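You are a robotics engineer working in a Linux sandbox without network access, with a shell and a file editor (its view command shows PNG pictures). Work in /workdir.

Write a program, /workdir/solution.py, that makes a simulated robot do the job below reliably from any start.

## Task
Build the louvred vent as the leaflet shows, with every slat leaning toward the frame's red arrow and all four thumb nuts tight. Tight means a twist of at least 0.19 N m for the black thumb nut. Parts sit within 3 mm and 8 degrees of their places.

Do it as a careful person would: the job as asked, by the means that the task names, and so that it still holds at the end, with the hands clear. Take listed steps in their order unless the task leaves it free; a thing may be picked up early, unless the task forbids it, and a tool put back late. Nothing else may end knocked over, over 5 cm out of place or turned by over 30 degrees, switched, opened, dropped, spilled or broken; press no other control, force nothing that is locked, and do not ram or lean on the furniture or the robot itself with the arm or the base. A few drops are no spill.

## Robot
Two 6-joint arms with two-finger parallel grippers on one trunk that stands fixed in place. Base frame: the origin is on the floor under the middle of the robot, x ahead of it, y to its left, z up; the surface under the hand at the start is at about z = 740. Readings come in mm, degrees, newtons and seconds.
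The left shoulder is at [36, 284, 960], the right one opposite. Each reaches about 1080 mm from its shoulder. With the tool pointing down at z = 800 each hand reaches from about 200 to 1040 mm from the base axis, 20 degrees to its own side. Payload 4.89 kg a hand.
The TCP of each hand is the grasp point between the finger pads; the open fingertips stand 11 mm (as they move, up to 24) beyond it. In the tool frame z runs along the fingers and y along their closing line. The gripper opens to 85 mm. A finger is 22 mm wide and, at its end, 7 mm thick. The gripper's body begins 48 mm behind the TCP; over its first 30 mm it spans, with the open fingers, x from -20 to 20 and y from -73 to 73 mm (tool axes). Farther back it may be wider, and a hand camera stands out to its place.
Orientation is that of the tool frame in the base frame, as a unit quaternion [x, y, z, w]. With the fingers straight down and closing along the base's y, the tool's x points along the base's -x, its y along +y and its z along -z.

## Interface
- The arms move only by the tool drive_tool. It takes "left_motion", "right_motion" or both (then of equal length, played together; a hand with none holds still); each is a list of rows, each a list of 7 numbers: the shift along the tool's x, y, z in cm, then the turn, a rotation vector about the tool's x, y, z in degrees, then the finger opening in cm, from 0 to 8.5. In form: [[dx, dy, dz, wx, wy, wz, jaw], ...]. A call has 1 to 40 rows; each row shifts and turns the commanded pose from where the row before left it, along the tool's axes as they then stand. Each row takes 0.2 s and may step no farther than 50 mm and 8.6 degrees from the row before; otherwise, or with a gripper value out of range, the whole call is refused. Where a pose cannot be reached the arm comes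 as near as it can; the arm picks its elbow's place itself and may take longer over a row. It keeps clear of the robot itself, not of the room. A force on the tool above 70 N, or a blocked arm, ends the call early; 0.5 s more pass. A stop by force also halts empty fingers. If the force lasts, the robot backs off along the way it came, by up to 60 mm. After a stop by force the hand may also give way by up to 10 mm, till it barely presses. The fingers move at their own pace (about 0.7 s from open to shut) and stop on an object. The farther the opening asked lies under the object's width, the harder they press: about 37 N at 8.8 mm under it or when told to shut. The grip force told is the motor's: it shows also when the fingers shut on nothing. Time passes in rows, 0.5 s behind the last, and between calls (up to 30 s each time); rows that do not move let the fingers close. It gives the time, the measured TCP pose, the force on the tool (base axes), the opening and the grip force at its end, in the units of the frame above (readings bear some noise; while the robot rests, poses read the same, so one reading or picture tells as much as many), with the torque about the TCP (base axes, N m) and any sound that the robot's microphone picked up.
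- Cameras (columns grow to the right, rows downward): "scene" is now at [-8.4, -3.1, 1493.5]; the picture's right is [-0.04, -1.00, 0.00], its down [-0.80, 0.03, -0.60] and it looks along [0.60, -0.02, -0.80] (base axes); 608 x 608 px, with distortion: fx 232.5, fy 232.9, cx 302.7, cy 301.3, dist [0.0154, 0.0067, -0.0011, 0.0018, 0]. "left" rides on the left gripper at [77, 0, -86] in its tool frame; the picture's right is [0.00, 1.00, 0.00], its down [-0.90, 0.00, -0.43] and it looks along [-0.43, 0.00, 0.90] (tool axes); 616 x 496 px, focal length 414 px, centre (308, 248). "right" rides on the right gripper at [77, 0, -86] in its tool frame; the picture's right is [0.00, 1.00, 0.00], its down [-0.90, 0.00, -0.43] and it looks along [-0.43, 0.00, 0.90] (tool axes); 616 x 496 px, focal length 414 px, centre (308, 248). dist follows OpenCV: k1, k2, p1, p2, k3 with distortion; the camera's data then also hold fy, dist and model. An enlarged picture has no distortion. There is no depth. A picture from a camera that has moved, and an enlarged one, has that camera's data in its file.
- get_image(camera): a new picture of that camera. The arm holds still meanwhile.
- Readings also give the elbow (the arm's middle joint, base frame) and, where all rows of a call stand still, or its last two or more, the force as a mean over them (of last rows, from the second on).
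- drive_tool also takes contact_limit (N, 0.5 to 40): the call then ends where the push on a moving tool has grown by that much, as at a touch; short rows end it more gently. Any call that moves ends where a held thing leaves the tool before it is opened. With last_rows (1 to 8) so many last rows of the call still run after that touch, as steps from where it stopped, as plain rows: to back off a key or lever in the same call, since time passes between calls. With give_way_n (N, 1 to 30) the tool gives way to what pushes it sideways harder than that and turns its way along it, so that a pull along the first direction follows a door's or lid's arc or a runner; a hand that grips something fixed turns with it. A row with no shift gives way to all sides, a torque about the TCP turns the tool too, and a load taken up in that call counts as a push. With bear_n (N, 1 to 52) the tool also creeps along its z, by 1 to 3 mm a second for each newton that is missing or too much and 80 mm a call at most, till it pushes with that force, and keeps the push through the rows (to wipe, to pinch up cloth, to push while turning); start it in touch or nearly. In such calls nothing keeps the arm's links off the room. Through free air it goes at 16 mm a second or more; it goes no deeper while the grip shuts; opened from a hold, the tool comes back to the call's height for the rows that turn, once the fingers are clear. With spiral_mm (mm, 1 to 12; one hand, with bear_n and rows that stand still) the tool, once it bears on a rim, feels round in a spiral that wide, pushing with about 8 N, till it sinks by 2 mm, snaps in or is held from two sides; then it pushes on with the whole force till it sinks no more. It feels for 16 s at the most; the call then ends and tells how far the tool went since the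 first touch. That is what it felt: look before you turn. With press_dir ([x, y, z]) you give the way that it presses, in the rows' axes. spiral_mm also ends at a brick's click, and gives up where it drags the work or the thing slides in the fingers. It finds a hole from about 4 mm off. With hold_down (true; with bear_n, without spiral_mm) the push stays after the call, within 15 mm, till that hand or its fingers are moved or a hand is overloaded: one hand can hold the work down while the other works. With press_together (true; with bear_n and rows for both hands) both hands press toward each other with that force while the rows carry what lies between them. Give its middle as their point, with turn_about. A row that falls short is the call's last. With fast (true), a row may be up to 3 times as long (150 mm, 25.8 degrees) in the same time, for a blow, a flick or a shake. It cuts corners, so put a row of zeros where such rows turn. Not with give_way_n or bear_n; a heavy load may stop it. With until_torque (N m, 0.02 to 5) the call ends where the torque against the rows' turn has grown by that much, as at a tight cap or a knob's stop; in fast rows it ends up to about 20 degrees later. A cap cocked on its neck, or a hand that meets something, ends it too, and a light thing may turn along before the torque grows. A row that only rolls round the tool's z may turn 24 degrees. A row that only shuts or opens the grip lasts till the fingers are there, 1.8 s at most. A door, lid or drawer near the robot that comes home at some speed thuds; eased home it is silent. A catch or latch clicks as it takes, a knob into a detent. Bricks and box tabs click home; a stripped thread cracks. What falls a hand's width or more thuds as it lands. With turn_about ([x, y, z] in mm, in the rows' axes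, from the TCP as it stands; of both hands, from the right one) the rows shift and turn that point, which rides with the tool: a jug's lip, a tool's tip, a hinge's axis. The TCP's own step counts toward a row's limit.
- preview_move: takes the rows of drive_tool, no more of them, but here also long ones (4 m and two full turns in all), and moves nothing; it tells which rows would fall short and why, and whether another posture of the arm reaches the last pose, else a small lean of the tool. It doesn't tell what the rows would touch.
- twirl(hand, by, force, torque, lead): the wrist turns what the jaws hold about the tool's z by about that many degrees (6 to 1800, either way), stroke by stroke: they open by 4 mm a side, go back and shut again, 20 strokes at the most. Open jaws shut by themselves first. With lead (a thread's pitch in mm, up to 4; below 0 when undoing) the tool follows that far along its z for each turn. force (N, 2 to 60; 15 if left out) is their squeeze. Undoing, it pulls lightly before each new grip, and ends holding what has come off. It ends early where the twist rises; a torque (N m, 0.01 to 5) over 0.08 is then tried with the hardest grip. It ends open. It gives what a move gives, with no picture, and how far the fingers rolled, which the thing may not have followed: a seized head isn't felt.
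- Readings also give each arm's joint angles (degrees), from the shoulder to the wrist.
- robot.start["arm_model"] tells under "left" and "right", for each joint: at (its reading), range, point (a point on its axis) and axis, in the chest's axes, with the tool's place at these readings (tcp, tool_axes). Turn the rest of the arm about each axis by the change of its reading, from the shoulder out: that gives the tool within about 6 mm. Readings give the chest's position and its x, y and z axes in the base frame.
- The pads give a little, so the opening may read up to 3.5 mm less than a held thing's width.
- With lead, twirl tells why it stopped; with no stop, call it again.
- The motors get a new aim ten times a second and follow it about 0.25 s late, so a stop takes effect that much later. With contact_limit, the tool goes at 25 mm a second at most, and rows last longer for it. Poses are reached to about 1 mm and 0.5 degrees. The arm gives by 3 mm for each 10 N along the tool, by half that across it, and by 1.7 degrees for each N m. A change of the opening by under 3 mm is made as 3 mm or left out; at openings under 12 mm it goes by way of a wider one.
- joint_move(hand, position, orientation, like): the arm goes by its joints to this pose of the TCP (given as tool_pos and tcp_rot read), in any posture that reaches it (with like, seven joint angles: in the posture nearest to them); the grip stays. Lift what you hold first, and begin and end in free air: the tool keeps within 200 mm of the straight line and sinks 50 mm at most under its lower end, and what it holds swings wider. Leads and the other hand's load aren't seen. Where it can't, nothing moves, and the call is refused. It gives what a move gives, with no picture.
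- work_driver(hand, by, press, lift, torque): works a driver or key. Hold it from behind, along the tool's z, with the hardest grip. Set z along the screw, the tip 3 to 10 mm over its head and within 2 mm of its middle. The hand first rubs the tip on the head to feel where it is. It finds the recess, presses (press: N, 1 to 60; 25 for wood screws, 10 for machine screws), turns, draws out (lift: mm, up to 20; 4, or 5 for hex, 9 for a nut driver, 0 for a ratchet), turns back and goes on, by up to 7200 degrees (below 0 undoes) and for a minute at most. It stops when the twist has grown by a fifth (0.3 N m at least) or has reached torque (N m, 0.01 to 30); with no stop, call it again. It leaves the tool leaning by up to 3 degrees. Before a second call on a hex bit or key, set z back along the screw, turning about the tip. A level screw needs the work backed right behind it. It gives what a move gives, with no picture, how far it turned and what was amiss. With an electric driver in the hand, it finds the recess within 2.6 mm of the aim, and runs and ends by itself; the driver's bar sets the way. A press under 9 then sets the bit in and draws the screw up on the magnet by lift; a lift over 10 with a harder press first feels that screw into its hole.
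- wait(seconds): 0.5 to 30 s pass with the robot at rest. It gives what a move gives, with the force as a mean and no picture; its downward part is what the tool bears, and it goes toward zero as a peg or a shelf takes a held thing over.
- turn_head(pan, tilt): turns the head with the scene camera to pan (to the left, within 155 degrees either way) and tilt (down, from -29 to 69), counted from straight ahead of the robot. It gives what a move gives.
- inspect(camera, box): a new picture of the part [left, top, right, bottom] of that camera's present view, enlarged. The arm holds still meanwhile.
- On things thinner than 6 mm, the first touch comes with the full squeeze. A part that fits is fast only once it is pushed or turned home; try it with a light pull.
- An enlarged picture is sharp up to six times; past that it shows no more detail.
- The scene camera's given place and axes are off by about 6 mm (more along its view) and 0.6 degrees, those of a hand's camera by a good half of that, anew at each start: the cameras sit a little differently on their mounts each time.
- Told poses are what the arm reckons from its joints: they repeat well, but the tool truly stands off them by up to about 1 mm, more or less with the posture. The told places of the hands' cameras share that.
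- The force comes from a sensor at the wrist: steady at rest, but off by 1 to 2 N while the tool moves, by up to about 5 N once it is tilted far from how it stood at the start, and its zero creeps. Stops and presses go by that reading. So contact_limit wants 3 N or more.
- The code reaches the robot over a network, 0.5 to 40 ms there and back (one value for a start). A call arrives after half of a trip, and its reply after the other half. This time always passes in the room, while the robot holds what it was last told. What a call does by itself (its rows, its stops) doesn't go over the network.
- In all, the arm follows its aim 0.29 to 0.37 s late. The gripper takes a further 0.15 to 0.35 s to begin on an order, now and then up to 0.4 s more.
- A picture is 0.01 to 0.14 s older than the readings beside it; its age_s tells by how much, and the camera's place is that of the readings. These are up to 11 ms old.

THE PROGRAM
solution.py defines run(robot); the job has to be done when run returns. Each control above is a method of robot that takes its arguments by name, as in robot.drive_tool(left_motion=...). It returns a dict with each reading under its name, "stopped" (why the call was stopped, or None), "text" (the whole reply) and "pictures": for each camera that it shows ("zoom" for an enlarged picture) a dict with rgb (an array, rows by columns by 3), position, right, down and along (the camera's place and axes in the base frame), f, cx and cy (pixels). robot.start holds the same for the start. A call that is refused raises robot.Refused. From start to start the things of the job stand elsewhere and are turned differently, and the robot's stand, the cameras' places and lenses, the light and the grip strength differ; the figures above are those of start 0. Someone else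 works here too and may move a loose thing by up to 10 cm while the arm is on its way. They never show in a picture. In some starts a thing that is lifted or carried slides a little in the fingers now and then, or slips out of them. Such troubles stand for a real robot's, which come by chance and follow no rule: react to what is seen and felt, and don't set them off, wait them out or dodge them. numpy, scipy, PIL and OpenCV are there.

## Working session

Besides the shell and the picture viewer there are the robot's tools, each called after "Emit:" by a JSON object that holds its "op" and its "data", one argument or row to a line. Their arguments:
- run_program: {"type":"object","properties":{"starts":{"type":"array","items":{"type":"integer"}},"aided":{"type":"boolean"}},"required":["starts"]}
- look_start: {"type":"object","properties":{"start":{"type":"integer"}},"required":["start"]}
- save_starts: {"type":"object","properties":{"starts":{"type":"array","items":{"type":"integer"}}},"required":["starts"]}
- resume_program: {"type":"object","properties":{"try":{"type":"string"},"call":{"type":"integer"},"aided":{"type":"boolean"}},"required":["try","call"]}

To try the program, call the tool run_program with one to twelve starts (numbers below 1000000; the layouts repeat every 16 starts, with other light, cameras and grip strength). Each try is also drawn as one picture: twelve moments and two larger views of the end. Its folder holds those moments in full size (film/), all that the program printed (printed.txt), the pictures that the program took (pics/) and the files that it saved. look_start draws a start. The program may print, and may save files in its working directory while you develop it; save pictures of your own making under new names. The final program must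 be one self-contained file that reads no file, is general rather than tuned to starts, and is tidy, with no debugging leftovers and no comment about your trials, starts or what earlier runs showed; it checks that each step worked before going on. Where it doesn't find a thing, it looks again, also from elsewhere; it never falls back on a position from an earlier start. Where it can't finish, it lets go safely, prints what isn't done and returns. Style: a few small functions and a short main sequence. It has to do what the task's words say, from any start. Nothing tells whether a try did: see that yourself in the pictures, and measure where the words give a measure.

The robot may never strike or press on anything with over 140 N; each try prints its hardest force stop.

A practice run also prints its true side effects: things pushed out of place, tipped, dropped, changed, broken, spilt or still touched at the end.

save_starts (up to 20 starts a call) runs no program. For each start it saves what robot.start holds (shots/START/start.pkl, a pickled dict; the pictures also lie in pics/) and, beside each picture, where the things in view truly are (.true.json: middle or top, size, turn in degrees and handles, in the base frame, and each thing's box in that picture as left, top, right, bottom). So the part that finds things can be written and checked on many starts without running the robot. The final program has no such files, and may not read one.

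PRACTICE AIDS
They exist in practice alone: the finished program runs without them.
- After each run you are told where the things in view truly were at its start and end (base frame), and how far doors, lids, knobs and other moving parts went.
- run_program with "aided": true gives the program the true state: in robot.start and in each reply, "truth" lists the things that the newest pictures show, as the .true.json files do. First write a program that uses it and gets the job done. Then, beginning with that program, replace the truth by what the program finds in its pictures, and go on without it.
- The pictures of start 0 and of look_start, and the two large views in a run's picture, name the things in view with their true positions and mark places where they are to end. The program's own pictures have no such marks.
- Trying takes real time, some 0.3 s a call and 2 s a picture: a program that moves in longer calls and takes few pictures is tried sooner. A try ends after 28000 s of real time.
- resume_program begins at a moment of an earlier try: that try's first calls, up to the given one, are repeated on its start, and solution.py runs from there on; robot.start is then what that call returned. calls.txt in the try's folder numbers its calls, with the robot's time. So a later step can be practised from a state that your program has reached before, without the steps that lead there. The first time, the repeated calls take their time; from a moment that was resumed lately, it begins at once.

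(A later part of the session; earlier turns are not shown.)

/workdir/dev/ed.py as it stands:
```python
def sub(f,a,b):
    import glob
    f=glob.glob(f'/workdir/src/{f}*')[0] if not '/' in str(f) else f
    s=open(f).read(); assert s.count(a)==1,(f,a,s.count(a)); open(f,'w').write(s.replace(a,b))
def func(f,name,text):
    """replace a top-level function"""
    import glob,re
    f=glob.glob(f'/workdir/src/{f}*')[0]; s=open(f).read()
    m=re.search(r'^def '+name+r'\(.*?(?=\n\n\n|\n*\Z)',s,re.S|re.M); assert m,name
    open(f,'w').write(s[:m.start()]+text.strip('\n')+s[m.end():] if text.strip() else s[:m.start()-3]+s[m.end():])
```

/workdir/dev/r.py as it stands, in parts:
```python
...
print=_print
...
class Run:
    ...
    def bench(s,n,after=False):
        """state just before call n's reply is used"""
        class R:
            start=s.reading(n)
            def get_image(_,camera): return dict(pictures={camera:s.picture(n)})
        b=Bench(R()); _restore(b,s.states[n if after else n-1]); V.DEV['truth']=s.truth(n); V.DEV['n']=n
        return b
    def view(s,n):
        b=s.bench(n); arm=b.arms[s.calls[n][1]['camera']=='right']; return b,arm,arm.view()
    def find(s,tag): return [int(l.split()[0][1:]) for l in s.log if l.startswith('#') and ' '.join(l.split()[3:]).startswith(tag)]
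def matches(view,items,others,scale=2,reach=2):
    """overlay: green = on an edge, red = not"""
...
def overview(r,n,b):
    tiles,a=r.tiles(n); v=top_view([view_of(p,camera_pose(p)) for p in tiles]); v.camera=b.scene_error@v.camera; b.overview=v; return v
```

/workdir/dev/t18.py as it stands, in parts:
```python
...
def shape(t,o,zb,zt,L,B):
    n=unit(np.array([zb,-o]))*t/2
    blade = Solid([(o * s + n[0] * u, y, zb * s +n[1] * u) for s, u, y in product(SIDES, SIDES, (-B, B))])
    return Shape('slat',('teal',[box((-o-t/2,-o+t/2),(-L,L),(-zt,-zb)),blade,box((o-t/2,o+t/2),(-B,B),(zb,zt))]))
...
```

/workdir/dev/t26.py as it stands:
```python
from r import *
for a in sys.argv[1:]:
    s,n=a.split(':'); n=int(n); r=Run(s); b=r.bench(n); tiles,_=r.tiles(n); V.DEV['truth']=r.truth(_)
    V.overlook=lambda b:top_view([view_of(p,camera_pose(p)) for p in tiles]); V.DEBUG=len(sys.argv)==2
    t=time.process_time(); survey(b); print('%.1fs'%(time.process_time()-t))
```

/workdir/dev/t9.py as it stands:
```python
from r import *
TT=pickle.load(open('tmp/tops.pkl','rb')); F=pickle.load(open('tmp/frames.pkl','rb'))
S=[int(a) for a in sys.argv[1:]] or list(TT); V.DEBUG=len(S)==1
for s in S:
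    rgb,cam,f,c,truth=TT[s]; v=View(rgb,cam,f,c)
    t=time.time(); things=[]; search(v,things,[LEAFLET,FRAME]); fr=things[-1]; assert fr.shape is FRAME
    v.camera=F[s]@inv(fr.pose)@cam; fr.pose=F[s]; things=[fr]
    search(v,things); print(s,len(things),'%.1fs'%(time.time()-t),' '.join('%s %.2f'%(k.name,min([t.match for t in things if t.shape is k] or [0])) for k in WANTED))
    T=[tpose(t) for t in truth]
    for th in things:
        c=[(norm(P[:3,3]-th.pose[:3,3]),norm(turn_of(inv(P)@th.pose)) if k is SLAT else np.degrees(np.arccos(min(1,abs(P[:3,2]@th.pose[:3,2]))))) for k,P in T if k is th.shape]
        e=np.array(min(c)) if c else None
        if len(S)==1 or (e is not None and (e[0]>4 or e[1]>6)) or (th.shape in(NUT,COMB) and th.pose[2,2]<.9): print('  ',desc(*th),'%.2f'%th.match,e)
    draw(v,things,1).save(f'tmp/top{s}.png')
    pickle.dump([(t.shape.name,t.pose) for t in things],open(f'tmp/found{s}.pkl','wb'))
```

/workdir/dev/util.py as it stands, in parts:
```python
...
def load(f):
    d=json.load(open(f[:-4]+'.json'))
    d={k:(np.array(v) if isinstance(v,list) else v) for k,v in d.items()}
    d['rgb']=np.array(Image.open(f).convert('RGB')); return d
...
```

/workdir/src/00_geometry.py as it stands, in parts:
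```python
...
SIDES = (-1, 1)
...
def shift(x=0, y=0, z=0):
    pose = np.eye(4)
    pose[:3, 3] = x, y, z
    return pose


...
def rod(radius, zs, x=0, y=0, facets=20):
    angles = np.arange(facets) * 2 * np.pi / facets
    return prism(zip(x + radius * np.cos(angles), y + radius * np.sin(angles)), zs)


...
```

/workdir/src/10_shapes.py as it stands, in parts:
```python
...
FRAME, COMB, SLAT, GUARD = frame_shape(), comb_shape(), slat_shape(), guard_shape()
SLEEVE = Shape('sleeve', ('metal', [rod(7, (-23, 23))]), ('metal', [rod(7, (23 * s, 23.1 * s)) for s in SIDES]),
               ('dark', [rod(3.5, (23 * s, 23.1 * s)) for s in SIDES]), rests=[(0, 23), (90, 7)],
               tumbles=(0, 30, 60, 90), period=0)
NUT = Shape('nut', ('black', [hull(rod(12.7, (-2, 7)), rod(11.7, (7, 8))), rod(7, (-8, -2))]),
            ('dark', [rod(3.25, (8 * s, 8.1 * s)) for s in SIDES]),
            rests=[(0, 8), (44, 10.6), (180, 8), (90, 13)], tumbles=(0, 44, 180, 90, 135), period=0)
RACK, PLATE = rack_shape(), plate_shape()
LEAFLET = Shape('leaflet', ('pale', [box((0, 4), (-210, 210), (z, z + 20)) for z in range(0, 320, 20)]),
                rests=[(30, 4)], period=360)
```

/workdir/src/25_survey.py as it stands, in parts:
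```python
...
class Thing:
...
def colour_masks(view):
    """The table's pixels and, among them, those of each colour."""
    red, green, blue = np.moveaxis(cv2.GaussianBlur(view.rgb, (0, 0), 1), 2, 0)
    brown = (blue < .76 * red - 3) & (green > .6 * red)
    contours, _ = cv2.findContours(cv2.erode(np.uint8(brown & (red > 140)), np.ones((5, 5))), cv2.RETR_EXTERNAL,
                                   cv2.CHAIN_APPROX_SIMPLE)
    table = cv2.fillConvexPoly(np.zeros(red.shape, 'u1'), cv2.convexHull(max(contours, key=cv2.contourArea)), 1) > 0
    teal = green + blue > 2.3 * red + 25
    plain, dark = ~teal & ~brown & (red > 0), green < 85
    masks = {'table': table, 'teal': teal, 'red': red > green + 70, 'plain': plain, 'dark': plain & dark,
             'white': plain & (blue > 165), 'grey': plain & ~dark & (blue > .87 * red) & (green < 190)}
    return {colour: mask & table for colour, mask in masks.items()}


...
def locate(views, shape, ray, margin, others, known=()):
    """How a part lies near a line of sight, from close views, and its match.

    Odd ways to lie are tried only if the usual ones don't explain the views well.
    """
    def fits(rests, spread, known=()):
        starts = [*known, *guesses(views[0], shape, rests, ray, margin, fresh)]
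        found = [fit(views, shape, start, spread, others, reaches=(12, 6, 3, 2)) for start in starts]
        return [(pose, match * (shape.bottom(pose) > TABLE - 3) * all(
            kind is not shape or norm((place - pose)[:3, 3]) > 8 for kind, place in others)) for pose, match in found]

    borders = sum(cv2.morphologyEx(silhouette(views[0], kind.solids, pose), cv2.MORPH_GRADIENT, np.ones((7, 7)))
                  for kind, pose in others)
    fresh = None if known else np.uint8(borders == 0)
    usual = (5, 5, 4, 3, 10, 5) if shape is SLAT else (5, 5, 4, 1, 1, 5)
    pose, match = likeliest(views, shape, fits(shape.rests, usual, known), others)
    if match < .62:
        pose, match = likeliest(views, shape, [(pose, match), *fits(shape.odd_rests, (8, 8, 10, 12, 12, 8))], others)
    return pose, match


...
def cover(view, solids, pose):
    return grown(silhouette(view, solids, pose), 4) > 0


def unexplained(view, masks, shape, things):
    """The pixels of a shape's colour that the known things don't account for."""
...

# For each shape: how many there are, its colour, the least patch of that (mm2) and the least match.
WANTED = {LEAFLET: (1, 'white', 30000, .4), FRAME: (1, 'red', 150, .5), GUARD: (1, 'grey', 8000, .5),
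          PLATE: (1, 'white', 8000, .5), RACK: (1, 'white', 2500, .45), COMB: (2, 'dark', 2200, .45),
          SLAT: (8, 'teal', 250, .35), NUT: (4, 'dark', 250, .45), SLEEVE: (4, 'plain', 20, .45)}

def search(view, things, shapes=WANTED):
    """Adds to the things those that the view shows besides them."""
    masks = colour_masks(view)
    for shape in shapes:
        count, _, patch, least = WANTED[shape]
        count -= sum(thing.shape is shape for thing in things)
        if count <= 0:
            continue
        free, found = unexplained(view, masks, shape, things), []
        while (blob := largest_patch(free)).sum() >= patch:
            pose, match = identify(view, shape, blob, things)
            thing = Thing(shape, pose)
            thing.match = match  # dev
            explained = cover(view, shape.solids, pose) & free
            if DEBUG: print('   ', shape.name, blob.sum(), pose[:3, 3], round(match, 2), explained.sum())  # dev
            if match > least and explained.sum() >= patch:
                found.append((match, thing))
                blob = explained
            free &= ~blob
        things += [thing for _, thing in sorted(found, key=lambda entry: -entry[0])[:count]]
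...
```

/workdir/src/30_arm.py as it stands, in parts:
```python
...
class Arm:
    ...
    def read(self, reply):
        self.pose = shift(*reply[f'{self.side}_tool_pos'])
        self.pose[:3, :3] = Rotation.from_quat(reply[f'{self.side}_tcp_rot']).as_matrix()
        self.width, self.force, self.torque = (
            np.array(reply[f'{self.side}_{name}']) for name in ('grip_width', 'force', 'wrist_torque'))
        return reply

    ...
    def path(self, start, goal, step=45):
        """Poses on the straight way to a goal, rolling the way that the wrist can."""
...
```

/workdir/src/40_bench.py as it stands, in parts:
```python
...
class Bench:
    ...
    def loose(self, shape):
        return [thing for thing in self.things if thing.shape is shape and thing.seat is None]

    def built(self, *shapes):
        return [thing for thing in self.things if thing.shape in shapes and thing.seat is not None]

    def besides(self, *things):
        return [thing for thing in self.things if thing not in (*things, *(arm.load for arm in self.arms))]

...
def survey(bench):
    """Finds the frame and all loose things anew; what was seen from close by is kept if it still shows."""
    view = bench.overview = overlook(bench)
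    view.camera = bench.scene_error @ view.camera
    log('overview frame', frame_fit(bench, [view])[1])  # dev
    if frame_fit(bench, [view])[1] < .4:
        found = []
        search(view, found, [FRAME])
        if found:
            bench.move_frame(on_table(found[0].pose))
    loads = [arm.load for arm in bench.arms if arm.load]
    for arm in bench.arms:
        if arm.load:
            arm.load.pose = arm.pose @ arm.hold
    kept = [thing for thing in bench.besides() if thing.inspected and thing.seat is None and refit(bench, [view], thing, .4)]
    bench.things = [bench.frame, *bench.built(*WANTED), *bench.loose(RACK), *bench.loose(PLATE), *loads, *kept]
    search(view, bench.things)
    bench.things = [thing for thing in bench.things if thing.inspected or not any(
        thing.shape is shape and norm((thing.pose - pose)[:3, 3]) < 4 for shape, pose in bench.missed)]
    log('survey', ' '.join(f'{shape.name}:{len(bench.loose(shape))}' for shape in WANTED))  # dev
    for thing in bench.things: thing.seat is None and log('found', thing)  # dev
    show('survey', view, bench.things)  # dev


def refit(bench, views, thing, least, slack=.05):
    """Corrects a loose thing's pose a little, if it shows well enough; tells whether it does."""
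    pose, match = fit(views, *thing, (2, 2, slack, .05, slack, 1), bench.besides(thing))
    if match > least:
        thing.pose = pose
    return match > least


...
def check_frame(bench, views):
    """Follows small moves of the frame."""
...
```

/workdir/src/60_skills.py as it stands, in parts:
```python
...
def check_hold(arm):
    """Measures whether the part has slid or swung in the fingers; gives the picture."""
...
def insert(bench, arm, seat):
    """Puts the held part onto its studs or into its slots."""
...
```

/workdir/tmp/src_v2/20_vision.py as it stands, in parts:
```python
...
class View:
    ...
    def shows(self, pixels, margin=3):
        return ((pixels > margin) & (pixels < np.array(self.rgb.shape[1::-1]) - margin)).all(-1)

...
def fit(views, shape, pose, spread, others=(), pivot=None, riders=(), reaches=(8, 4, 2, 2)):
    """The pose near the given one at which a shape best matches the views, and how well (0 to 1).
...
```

View /workdir/tmp/v0329_survey.jpg

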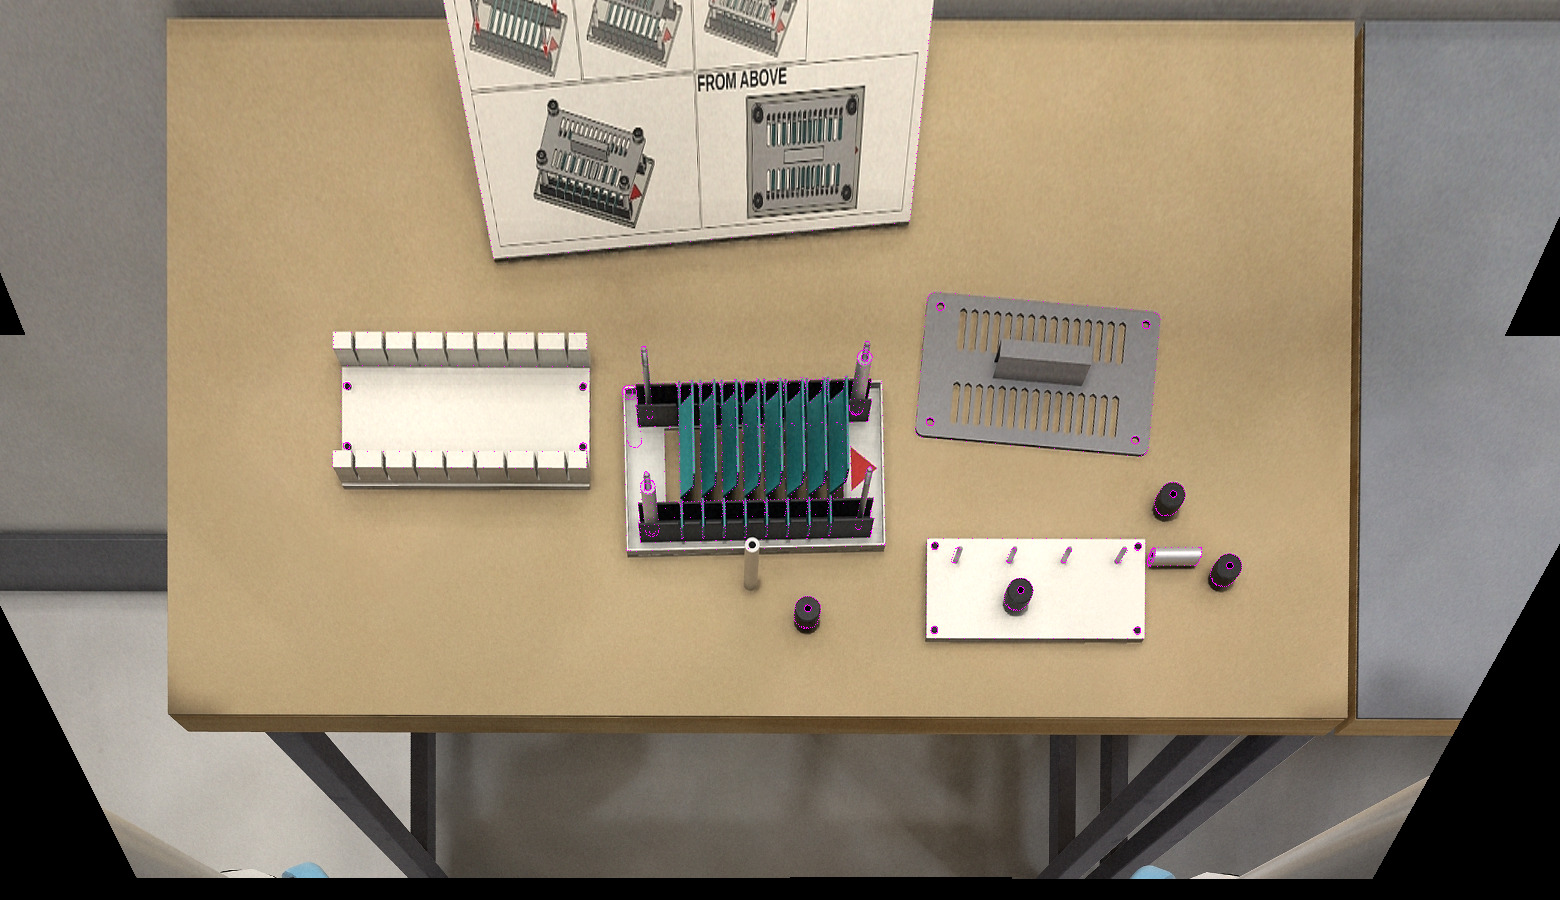

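```bash
cd /workdir/dev && python - <<'EOF'
from ed import *
sub('40','''    kept = [thing for thing in bench.besides() if thing.inspected and thing.seat is None and refit(bench, [view], thing, .4)]
    bench.things = [bench.frame, *bench.built(*WANTED), *bench.loose(RACK), *bench.loose(PLATE), *loads, *kept]
    search(view, bench.things)
''','''    for thing in bench.besides(bench.frame, *bench.built(*WANTED), *bench.loose(RACK), *bench.loose(PLATE)):
        if thing in bench.missed or not refit(bench, [view], thing, .4 if thing.inspected else .55):
            bench.things.remove(thing)
    search(view, bench.things)
''')
sub('40','''    loads = [arm.load for arm in bench.arms if arm.load]
''','')
sub('40','"""Finds the frame and all loose things anew; what was seen from close by is kept if it still shows."""','"""Checks that the known things are still where they were, and finds the others."""')
sub('25','''[(pose, match), *fits(shape.odd_rests, (8, 8, 10, 12, 12, 8))], others)''','''[(pose, match), *odd], others)''')
sub('25','''    if match < .62:
''','''    if match < .62:
        odd = [(pose, match - .1) for pose, match in fits(shape.odd_rests, (8, 8, 10, 12, 12, 8))]
''')
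EOF
cd ..; grep -n "found sleeve" runs/016_start5/log.txt | cut -c1-140 | head -14
cat > dev/t19.py <<'EOF'
from r import *
V.show=lambda *a:None
for s in sys.argv[1:]:
  r=Run(s)
  for n in r.find('frame '):
    b,arm,v=r.view(n); t=time.process_time()
    try:
        if arm.load: check_hold(arm)
        check_frame(b,[v])
    except Setback as e: print('SETBACK',e)
EOF
export OMP_NUM_THREADS=1; python dev/t19.py 016_start0 | sed 's/ 0s c[0-9]*//; s/ tilt -*0.0 pitch -*0.0//' | cut -c1-130 | awk 'NR<12 || NR>70'
```

```text
24:#41 43s c27 found sleeve [ 681.4 -323.   763. ] yaw 0.3 tilt -0.0 pitch -0.0 m0.75 (true [-0.4  0.   0. ] y-159 t0)
25:#41 43s c27 found sleeve [ 636.4 -448.3  747. ] yaw 91.2 tilt 90.0 pitch 0.0 m0.72 (true [ 0.6 -0.7 -1. ] y1 t90)
26:#41 43s c27 found sleeve [ 859.2 -160.8  763. ] yaw 0.1 tilt 0.0 pitch -0.0 m0.70 (true [-0.2 -0.2  0. ] y151 t0)
27:#41 43s c27 found sleeve [668.1 -24.2 747. ] yaw 1.6 tilt 90.0 pitch -0.0 m0.45
78:#94 154s c51 found sleeve [ 681.3 -323.2  763. ] yaw 0.3 tilt 0.0 pitch 0.0 m0.76 (true [-0.3  0.2  0. ] y-159 t0)
79:#94 154s c51 found sleeve [ 636.4 -448.4  747. ] yaw 91.4 tilt 90.0 pitch 0.0 m0.72 (true [ 0.6 -0.6 -1. ] y1 t90)
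80:#94 154s c51 found sleeve [ 859.2 -161.   763. ] yaw 0.0 tilt 0.0 pitch -0.0 m0.70 (true [-0.2 -0.   0. ] y151 t0)
212:#277 502s c82 found sleeve [ 681.3 -323.1  763. ] yaw 0.2 tilt 0.0 pitch -0.0 m0.76 (true [-0.3  0.1  0. ] y-159 t0)
213:#277 502s c82 found sleeve [ 859.2 -160.8  763. ] yaw -0.2 tilt 0.0 pitch -0.0 m0.72 (true [-0.2 -0.2  0. ] y151 t0)
214:#277 502s c82 found sleeve [ 636.4 -448.3  747. ] yaw 91.4 tilt 90.0 pitch 0.0 m0.72 (true [ 0.6 -0.7 -1. ] y1 t90)
259:#329 595s c94 found sleeve [ 636.4 -448.4  747. ] yaw 91.0 tilt 90.0 pitch 0.0 m0.67 (true [ 0.6 -0.6 -1. ] y1 t90)
260:#329 595s c94 found sleeve [756.9  94.8 763. ] yaw -0.3 tilt 0.0 pitch 0.0 m0.45
276:#340 609s c101 found sleeve [ 636.4 -448.3  747. ] yaw 91.2 tilt 90.0 pitch 0.0 m0.71 (true [ 0.6 -0.7 -1. ] y1 t90)
292:#348 609s c107 found sleeve [ 636.4 -448.3  747. ] yaw 91.4 tilt 90.0 pitch 0.0 m0.72 (true [ 0.6 -0.7 -1. ] y1 t90)
#53 hold -0.0 0.1 0.9 -0.0 -0.0 -0.0 0.73 0.74 TRUE [ 0.3 -0.3 -1.9] tilt 1 height 20
#53 frame 0.6 -0.4 -0.0 -0.0 0.0 -0.0 0.83 frame [ 743.5 -105.5  740. ] yaw -92.7 (true [ 0.5 -0.5 -0. ] y-93 t0)
#63 frame 0.1 0.3 0.0 -0.0 0.0 -0.0 0.74 frame [ 743.9 -105.7  740. ] yaw -92.7 (true [ 0.1 -0.3 -0. ] y-93 t0)
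#75 hold 0.0 0.0 0.0 0.1 0.0 0.1 0.83 0.83 TRUE [ 0.8 -0.4 -1.4] tilt 1 height 22
#75 frame 0.5 -0.2 0.0 0.0 0.0 0.0 0.59 frame [ 743.6 -106.1  740. ] yaw -92.7 (true [ 0.4  0.1 -0. ] y-93 t0)
#84 frame -0.5 0.1 -0.0 0.0 0.0 -0.0 0.60 frame [ 743.8 -105.7  740. ] yaw -92.7 (true [ 0.2 -0.3 -0. ] y-93 t0)
#105 hold -0.0 0.1 1.4 -0.1 -0.0 0.0 0.70 0.73 TRUE [ 0.2 -0.1 -0.8] tilt 0 height 40
#105 frame 0.2 0.3 -0.0 -0.0 0.0 -0.0 0.45 frame [ 744.  -105.9  740. ] yaw -92.7 (true [-0.  -0.1 -0. ] y-93 t0)
#116 frame 0.0 0.0 -0.0 -0.0 0.0 0.0 0.55 frame [ 744.1 -106.   740. ] yaw -92.7 (true [-0.1 -0.  -0. ] y-93 t0)
#128 hold -0.0 0.1 1.0 -0.4 -0.0 -0.0 0.66 0.67 TRUE [-0.2 -0.2 -0.7] tilt 1 height 42
#128 frame 0.1 -0.1 -0.0 -0.0 0.0 -0.0 0.44 frame [ 744.  -106.1  740. ] yaw -92.7 (true [ 0.   0.1 -0. ] y-93 t0)
```

```bash
cd /workdir && export OMP_NUM_THREADS=1; python dev/t19.py 016_start0 | sed 's/ 0s c[0-9]*//; s/ tilt -*0.0 pitch -*0.0//' | cut -c1-130 | tail -22; cat > tmp/q.py <<'EOF'
import sys; sys.path.insert(0,'dev')
from r import *
r=Run('016_start5'); ims=[]
for n in (41,329):
    b=r.bench(n+1); v=overview(r,n,b); others=[t for t in b.things if t.shape is not SLEEVE]
    pose,m=fit([v],SLEEVE,shift(614,-23,763),(30,30,.1,.05,.05,9),others,reaches=(6,3,2)); print(pose[:3,3],m)
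    im,st=matches(v,[(SLEEVE,pose)],others,scale=6); print(st); ims.append(im.crop((712*6,515*6,792*6,605*6)))
    ms=colour_masks(v); ims.append(Image.fromarray(np.uint8(np.dstack([ms['plain'],unexplained(v,ms,SLEEVE,others),ms['dark']])*255)[515:605,712:792]).resize((480,540),0))
W=Image.new('RGB',(480*4,540))
for i,m in enumerate(ims): W.paste(m,(i*480,0))
W.resize((1440,405)).save('tmp/a.png')
EOF
python tmp/q.py
```

```text
#384 hold -0.0 -0.0 -0.0 -0.0 0.0 -0.0 0.65 0.65 TRUE [ 0.1  0.1 -0.5] tilt 0 height 46
#384 frame 0.2 -0.1 -0.0 -0.0 0.0 0.0 0.54 frame [ 743.8 -106.   740. ] yaw -92.7 (true [ 0.2 -0.  -0. ] y-93 t0)
#394 frame -0.2 -0.2 -0.0 0.0 -0.0 0.0 0.47 frame [ 743.7 -105.8  740. ] yaw -92.7 (true [ 0.3 -0.2 -0. ] y-93 t0)
#416 frame -0.3 -0.3 0.0 -0.0 0.0 -0.0 0.62 frame [ 743.4 -105.4  740. ] yaw -92.7 (true [ 0.6 -0.6 -0. ] y-93 t0)
#428 hold 0.1 -0.0 -0.7 -0.2 -4.2 0.0 0.61 0.66 
#428 frame 0.2 0.0 0.0 -0.0 0.0 -0.0 0.36 frame [ 743.4 -105.6  740. ] yaw -92.7 (true [ 0.6 -0.4 -0. ] y-93 t0)
#436 frame -0.5 0.4 0.0 -0.0 0.0 -0.0 0.44 frame [ 744.3 -105.1  740. ] yaw -92.7 (true [-0.3 -0.9 -0. ] y-93 t0)
#448 hold 0.1 -0.0 -0.9 -0.0 -3.9 0.0 0.65 0.75 
#448 frame 1.2 -0.2 0.0 0.0 -0.0 -0.0 0.50 frame [ 744.2 -106.1  740. ] yaw -92.7 (true [-0.2  0.1 -0. ] y-93 t0)
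#458 frame -0.5 0.3 -0.0 0.0 0.0 0.0 0.57 frame [ 744.5 -105.7  740. ] yaw -92.7 (true [-0.5 -0.3 -0. ] y-93 t0)
#470 hold 0.1 -0.0 -0.7 -0.1 -4.2 0.0 0.70 0.82 
#470 frame 0.5 -0.0 0.0 -0.0 -0.0 0.0 0.48 frame [ 744.5 -106.2  740. ] yaw -92.7 (true [-0.5  0.2 -0. ] y-93 t0)
#478 frame -1.1 -0.5 -0.0 0.0 -0.0 0.0 0.68 frame [ 744.  -105.1  740. ] yaw -92.7 (true [-0.  -0.9 -0. ] y-93 t0)
#490 hold -0.1 0.0 -0.5 0.1 -4.5 -0.0 0.59 0.72 
#490 frame -0.3 0.3 0.0 0.0 0.0 -0.0 0.37 frame [ 744.6 -105.3  740. ] yaw -92.7 (true [-0.6 -0.7 -0. ] y-93 t0)
#498 frame -0.3 -0.4 0.0 0.0 0.0 0.0 0.63 frame [ 744.2 -104.8  740. ] yaw -92.7 (true [-0.2 -1.2 -0. ] y-93 t0)
#511 frame 0.1 -0.7 -0.0 0.0 0.0 -0.0 0.59 frame [ 743.7 -104.6  740. ] yaw -92.7 (true [ 0.3 -0.4 -0. ] y-93 t0)
#531 frame 0.1 -0.8 -0.0 0.0 0.0 -0.0 0.61 frame [ 743.7 -104.6  740. ] yaw -92.7 (true [ 0.3 -0.4 -0. ] y-93 t0)
#544 frame -0.4 2.5 -0.0 0.0 0.0 -0.0 0.51 frame [ 744.1 -104.4  740. ] yaw -92.8 (true [-0.1 -0.6 -0. ] y-93 t0)
#557 frame 0.3 -0.7 0.0 0.0 0.0 0.0 0.65 frame [ 743.3 -104.6  740. ] yaw -92.8 (true [-0.3 -0.4 -0. ] y-93 t0)
#570 frame 0.4 -0.7 -0.0 0.0 0.0 0.0 0.48 frame [ 742.9 -104.4  740. ] yaw -92.7 (true [ 0.1 -0.6 -0. ] y-93 t0)
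#591 frame 0.8 -1.1 -0.0 0.0 -0.0 0.0 0.60 frame [ 742.5 -104.8  740. ] yaw -92.7 (true [ 0.5 -0.2 -0. ] y-93 t0)
[612.88 -23.11 763.  ] 0.41703261116869134
['sleeve/metal 42 0.16', 'sleeve/metal 47 0.38', 'sleeve/dark 22 0.99']
[613.  -23.2 763. ] 0.6515703071517606
['sleeve/metal 42 0.46', 'sleeve/metal 47 0.67', 'sleeve/dark 22 0.98']
```

View /workdir/tmp/a.png

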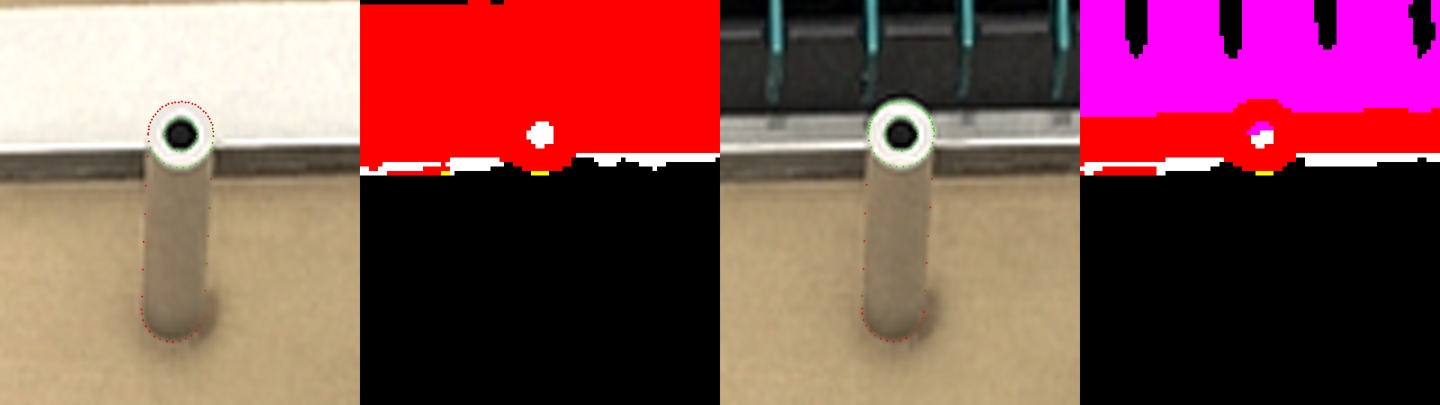

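```bash
cd /workdir/dev && python - <<'EOF'
from ed import *
sub('25','''    masks = {'table': table,''','''    _, labels, boxes, _ = cv2.connectedComponentsWithStats(np.uint8(green < 105))
    masks = {'table': table, 'speck': (boxes[:, 2:4].max(1) < 10)[labels],
            ''')
func('25','unexplained','''
def unexplained(view, masks, colour, things):
    """The pixels of a colour that the known things don't account for."""
    free = masks[colour].copy()
    for kind, pose in things:
        if colour != 'speck' or kind in (LEAFLET, GUARD):
            backdrop = kind in (FRAME, PLATE) or kind in (GUARD, RACK) and colour != 'plain'
            free &= ~cover(view, kind.solids, pose) | backdrop & (masks['dark'] | masks['teal'])
        free &= ~cover(view, kind.details, pose) | masks['teal']
    return free
''')
s=open('/workdir/src/25_survey.py').read()
a=s.index('# For each shape: how many'); b=s.index('def search')
s=s[:a]+'''COUNTS = {LEAFLET: 1, FRAME: 1, GUARD: 1, PLATE: 1, RACK: 1, COMB: 2, SLAT: 8, NUT: 4, SLEEVE: 4}
# What gives a shape away: a colour, the least patch of that (mm2) and the least match of the outline there.
SIGNS = [(LEAFLET, 'white', 30000, .4), (FRAME, 'red', 150, .5), (GUARD, 'grey', 8000, .5), (PLATE, 'white', 8000, .5),
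         (RACK, 'white', 2500, .45), (COMB, 'dark', 2200, .45), (SLAT, 'teal', 250, .35), (NUT, 'dark', 250, .45),
         (SLEEVE, 'speck', 15, .45), (SLEEVE, 'plain', 120, .5)]


'''+s[b:]
open('/workdir/src/25_survey.py','w').write(s)
sub('25','''    for shape in shapes:
        count, _, patch, least = WANTED[shape]
        count -= sum(thing.shape is shape for thing in things)
        if count <= 0:
            continue
        free, found = unexplained(view, masks, shape, things), []''','''    for shape, colour, patch, least in SIGNS:
        count = COUNTS[shape] - sum(thing.shape is shape for thing in things)
        if count <= 0 or shape not in shapes:
            continue
        free, found = unexplained(view, masks, colour, things), []''')
sub('10','''               ('dark', [rod(3.5, (23 * s, 23.1 * s)) for s in SIDES]), rests=[(0, 23), (90, 7)],
               tumbles=(0, 30, 60, 90), period=0)''','''               *2 * [('dark', [rod(3.5, (23 * s, 23.1 * s)) for s in SIDES])],      # its surest mark counts twice
               rests=[(0, 23), (90, 7)], tumbles=(0, 30, 60, 90), period=0)''')
EOF
cd ..; sed -i 's/WANTED/COUNTS/g' src/*.py dev/hooks.py dev/t9.py; export OMP_NUM_THREADS=1; python - <<'EOF'
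import pickle; print(list(pickle.load(open('/workdir/tmp/tops.pkl','rb'))))
EOF
python dev/t26.py 016_start5:329 | grep sleeve; python dev/t9.py 2>&1 | cut -c1-150
```

```text
[16, 18, 19, 21, 22, 23, 24, 26, 27, 28, 29, 31, 1, 4]
#329 0s c4 PRINT     sleeve 29 [612.99 -23.2  763.  ] 0.71 29
#329 0s c4 PRINT     sleeve 16 [ 825.42 -275.2   747.  ] 0.43 31
#329 0s c4 PRINT     sleeve 15 [ 760.19 -270.92  763.  ] 0.41 20
#329 0s c4 PRINT     sleeve 15 [ 801.   -283.74  747.  ] 0.43 35
#329 0s c4 survey leaflet:1 frame:1 guard:1 pin plate:1 rack:1 comb:0 slat:0 nut:4 sleeve:2
#329 0s c4 found sleeve [ 636.4 -448.5  747. ] yaw 91.3 tilt 90.0 pitch 0.0 m0.72 (true [ 0.6 -0.5 -1. ] y1 t90)
#329 0s c4 found sleeve [613.  -23.2 763. ] yaw -0.2 tilt 0.0 pitch 0.0 m0.71 (true [1.  0.2 0. ] y22 t0)
16 23 16.1s leaflet 0.82 frame 0.79 guard 0.88 pin plate 0.82 rack 0.63 comb 0.91 slat 0.74 nut 0.62 sleeve 0.73
   slat    [741.7  74.2 743.4] yaw  101.6 tilt   42.7 pitch  -0.1 0.86 [12.98  1.72]
   slat    [776.1 224.6 769. ] yaw  -90.1 tilt   -3.6 pitch   0.0 0.74 [1.95 6.64]
18 23 17.0s leaflet 0.79 frame 0.83 guard 0.90 pin plate 0.83 rack 0.56 comb 0.90 slat 0.77 nut 0.69 sleeve 0.77
   slat    [725.2 224.5 769. ] yaw  -90.2 tilt   -3.3 pitch   0.1 0.77 [1.47 6.28]
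   nut     [ 496.9 -391.1  750.6] yaw  178.4 tilt   44.0 pitch   0.0 0.74 None
19 22 17.0s leaflet 0.76 frame 0.83 guard 0.90 pin plate 0.84 rack 0.73 comb 0.73 slat 0.75 nut 0.68 sleeve 0.71
21 23 16.7s leaflet 0.84 frame 0.83 guard 0.86 pin plate 0.82 rack 0.57 comb 0.88 slat 0.58 nut 0.68 sleeve 0.52
   slat    [866.2 301.8 769. ] yaw  -93.4 tilt    8.0 pitch  -0.1 0.58 [4.81 2.51]
   sleeve  [ 634.5 -447.9  747. ] yaw  -89.4 tilt   90.0 pitch  -0.0 0.64 [ 2.88 89.61]
22 23 16.6s leaflet 0.84 frame 0.83 guard 0.80 pin plate 0.77 rack 0.70 comb 0.84 slat 0.79 nut 0.67 sleeve 0.71
   sleeve  [ 654.  -580.4  763. ] yaw   -0.1 tilt    0.0 pitch   0.0 0.75 [4.63 0.  ]
23 22 17.3s leaflet 0.82 frame 0.82 guard 0.90 pin plate 0.84 rack 0.69 comb 0.88 slat 0.75 nut 0.55 sleeve 0.69
   nut     [ 558.2 -475.3  750.6] yaw   24.3 tilt   44.0 pitch   0.0 0.55 None
24 23 17.3s leaflet 0.91 frame 0.83 guard 0.86 pin plate 0.82 rack 0.56 comb 0.74 slat 0.66 nut 0.72 sleeve 0.74
   sleeve  [837.1 170.5 747. ] yaw  177.2 tilt   90.0 pitch   0.0 0.88 [386.13  90.  ]
26 23 16.4s leaflet 0.89 frame 0.83 guard 0.87 pin plate 0.82 rack 0.67 comb 0.92 slat 0.46 nut 0.72 sleeve 0.69
   slat    [800.3 392.8 743.4] yaw  167.8 tilt   74.9 pitch  -0.1 0.85 [4.05 1.12]
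   slat    [790.8 299.  755. ] yaw   89.6 tilt   24.6 pitch  -0.1 0.46 [21.23 21.57]
   sleeve  [ 593.  -276.8  763. ] yaw    0.1 tilt    0.0 pitch   0.0 0.71 [7.45 0.  ]
27 23 17.9s leaflet 0.55 frame 0.80 guard 0.89 pin plate 0.80 rack 0.66 comb 0.92 slat 0.73 nut 0.58 sleeve 0.61
   slat    [979.2 137.  755. ] yaw   98.0 tilt   18.4 pitch   0.0 0.80 [5.67 0.39]
   slat    [875.4 274.8 769. ] yaw  -89.9 tilt   -3.0 pitch  -0.0 0.73 [1.83 6.02]
   nut     [ 640.2 -412.5  750.6] yaw -156.5 tilt   44.0 pitch   0.0 0.58 None
28 22 18.5s leaflet 0.86 frame 0.80 guard 0.81 pin plate 0.77 rack 0.67 comb 0.75 slat 0.71 nut 0.74 sleeve 0.59
   slat    [805.  122.5 743.4] yaw  122.5 tilt   62.3 pitch  -0.7 0.81 [5.4 3.7]
   slat    [825.5 275.  769. ] yaw  -90.1 tilt   -3.7 pitch  -0.0 0.78 [2.07 6.68]
   sleeve  [ 682.  -260.2  763. ] yaw   -0.3 tilt    0.0 pitch   0.0 0.79 [7.9 0. ]
   sleeve  [ 625.1 -396.3  747. ] yaw  -41.0 tilt   90.0 pitch  -0.0 0.59 [60.63 90.  ]
29 23 17.9s leaflet 0.85 frame 0.84 guard 0.93 pin plate 0.85 rack 0.66 comb 0.72 slat 0.63 nut 0.71 sleeve 0.74
   slat    [724.6 235.5 769. ] yaw  -90.0 tilt   -4.4 pitch   0.0 0.76 [2.57 7.42]
31 22 17.2s leaflet 0.84 frame 0.83 guard 0.91 pin plate 0.83 rack 0.59 comb 0.91 slat 0.75 nut 0.70 sleeve 0.74
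   slat    [635.5 224.2 769. ] yaw  -90.8 tilt   -3.2 pitch  -0.0 0.75 [1.62 7.29]
   sleeve  [ 526.9 -336.4  763. ] yaw   -0.1 tilt    0.0 pitch   0.0 0.78 [8.15 0.  ]
1 23 10.2s leaflet 0.86 frame 0.84 guard 0.90 pin plate 0.84 rack 0.68 comb 0.91 slat 0.76 nut 0.72 sleeve 0.66
   slat    [774.7 225.1 769. ] yaw  -90.0 tilt   -3.4 pitch   0.1 0.76 [2.1  6.37]
4 23 10.0s leaflet 0.81 frame 0.85 guard 0.91 pin plate 0.82 rack 0.58 comb 0.92 slat 0.74 nut 0.73 sleeve 0.66
   guard   [ 791.  -322.1  740. ] yaw   -1.6 tilt   -0.0 pitch   0.0 0.91 [4.96 0.01]
   slat    [783.9 469.4 743.4] yaw -146.8 tilt   66.1 pitch   0.0 0.92 [5.33 1.25]
   slat    [776.5 277.7 769. ] yaw  -89.4 tilt   -3.3 pitch  -0.1 0.75 [4.96 6.37]
   slat    [773.8 217.1 769. ] yaw  -89.3 tilt   -2.1 pitch   0.1 0.75 [4.22 5.15]
   slat    [774.5 247.5 769. ] yaw  -89.4 tilt   -5.1 pitch  -0.1 0.74 [4.49 8.09]
   sleeve  [ 741.3 -371.7  747. ] yaw  -35.0 tilt   90.0 pitch   0.0 0.81 [69.14 90.  ]
```

```bash
cd /workdir && python - <<'EOF'
import pickle,collections
from PIL import Image
W=Image.new('RGB',(1300,4*450))
for i,s in enumerate((19,23,28,31)):
    print(s,dict(collections.Counter(n for n,_ in pickle.load(open(f'tmp/found{s}.pkl','rb')))))
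    W.paste(Image.open(f'tmp/top{s}.png').crop((130,[230,370,260,400][i],1430,[230,370,260,400][i]+450)),(0,450*i))
W.save('tmp/a.png')
EOF
```

```text
19 {'frame': 1, 'leaflet': 1, 'guard': 1, 'pin plate': 1, 'rack': 1, 'comb': 2, 'slat': 8, 'nut': 3, 'sleeve': 4}
23 {'frame': 1, 'leaflet': 1, 'guard': 1, 'pin plate': 1, 'rack': 1, 'comb': 2, 'slat': 8, 'nut': 3, 'sleeve': 4}
28 {'frame': 1, 'leaflet': 1, 'guard': 1, 'pin plate': 1, 'rack': 1, 'comb': 2, 'slat': 8, 'nut': 4, 'sleeve': 3}
31 {'frame': 1, 'leaflet': 1, 'guard': 1, 'pin plate': 1, 'rack': 1, 'comb': 2, 'slat': 8, 'nut': 3, 'sleeve': 4}
```

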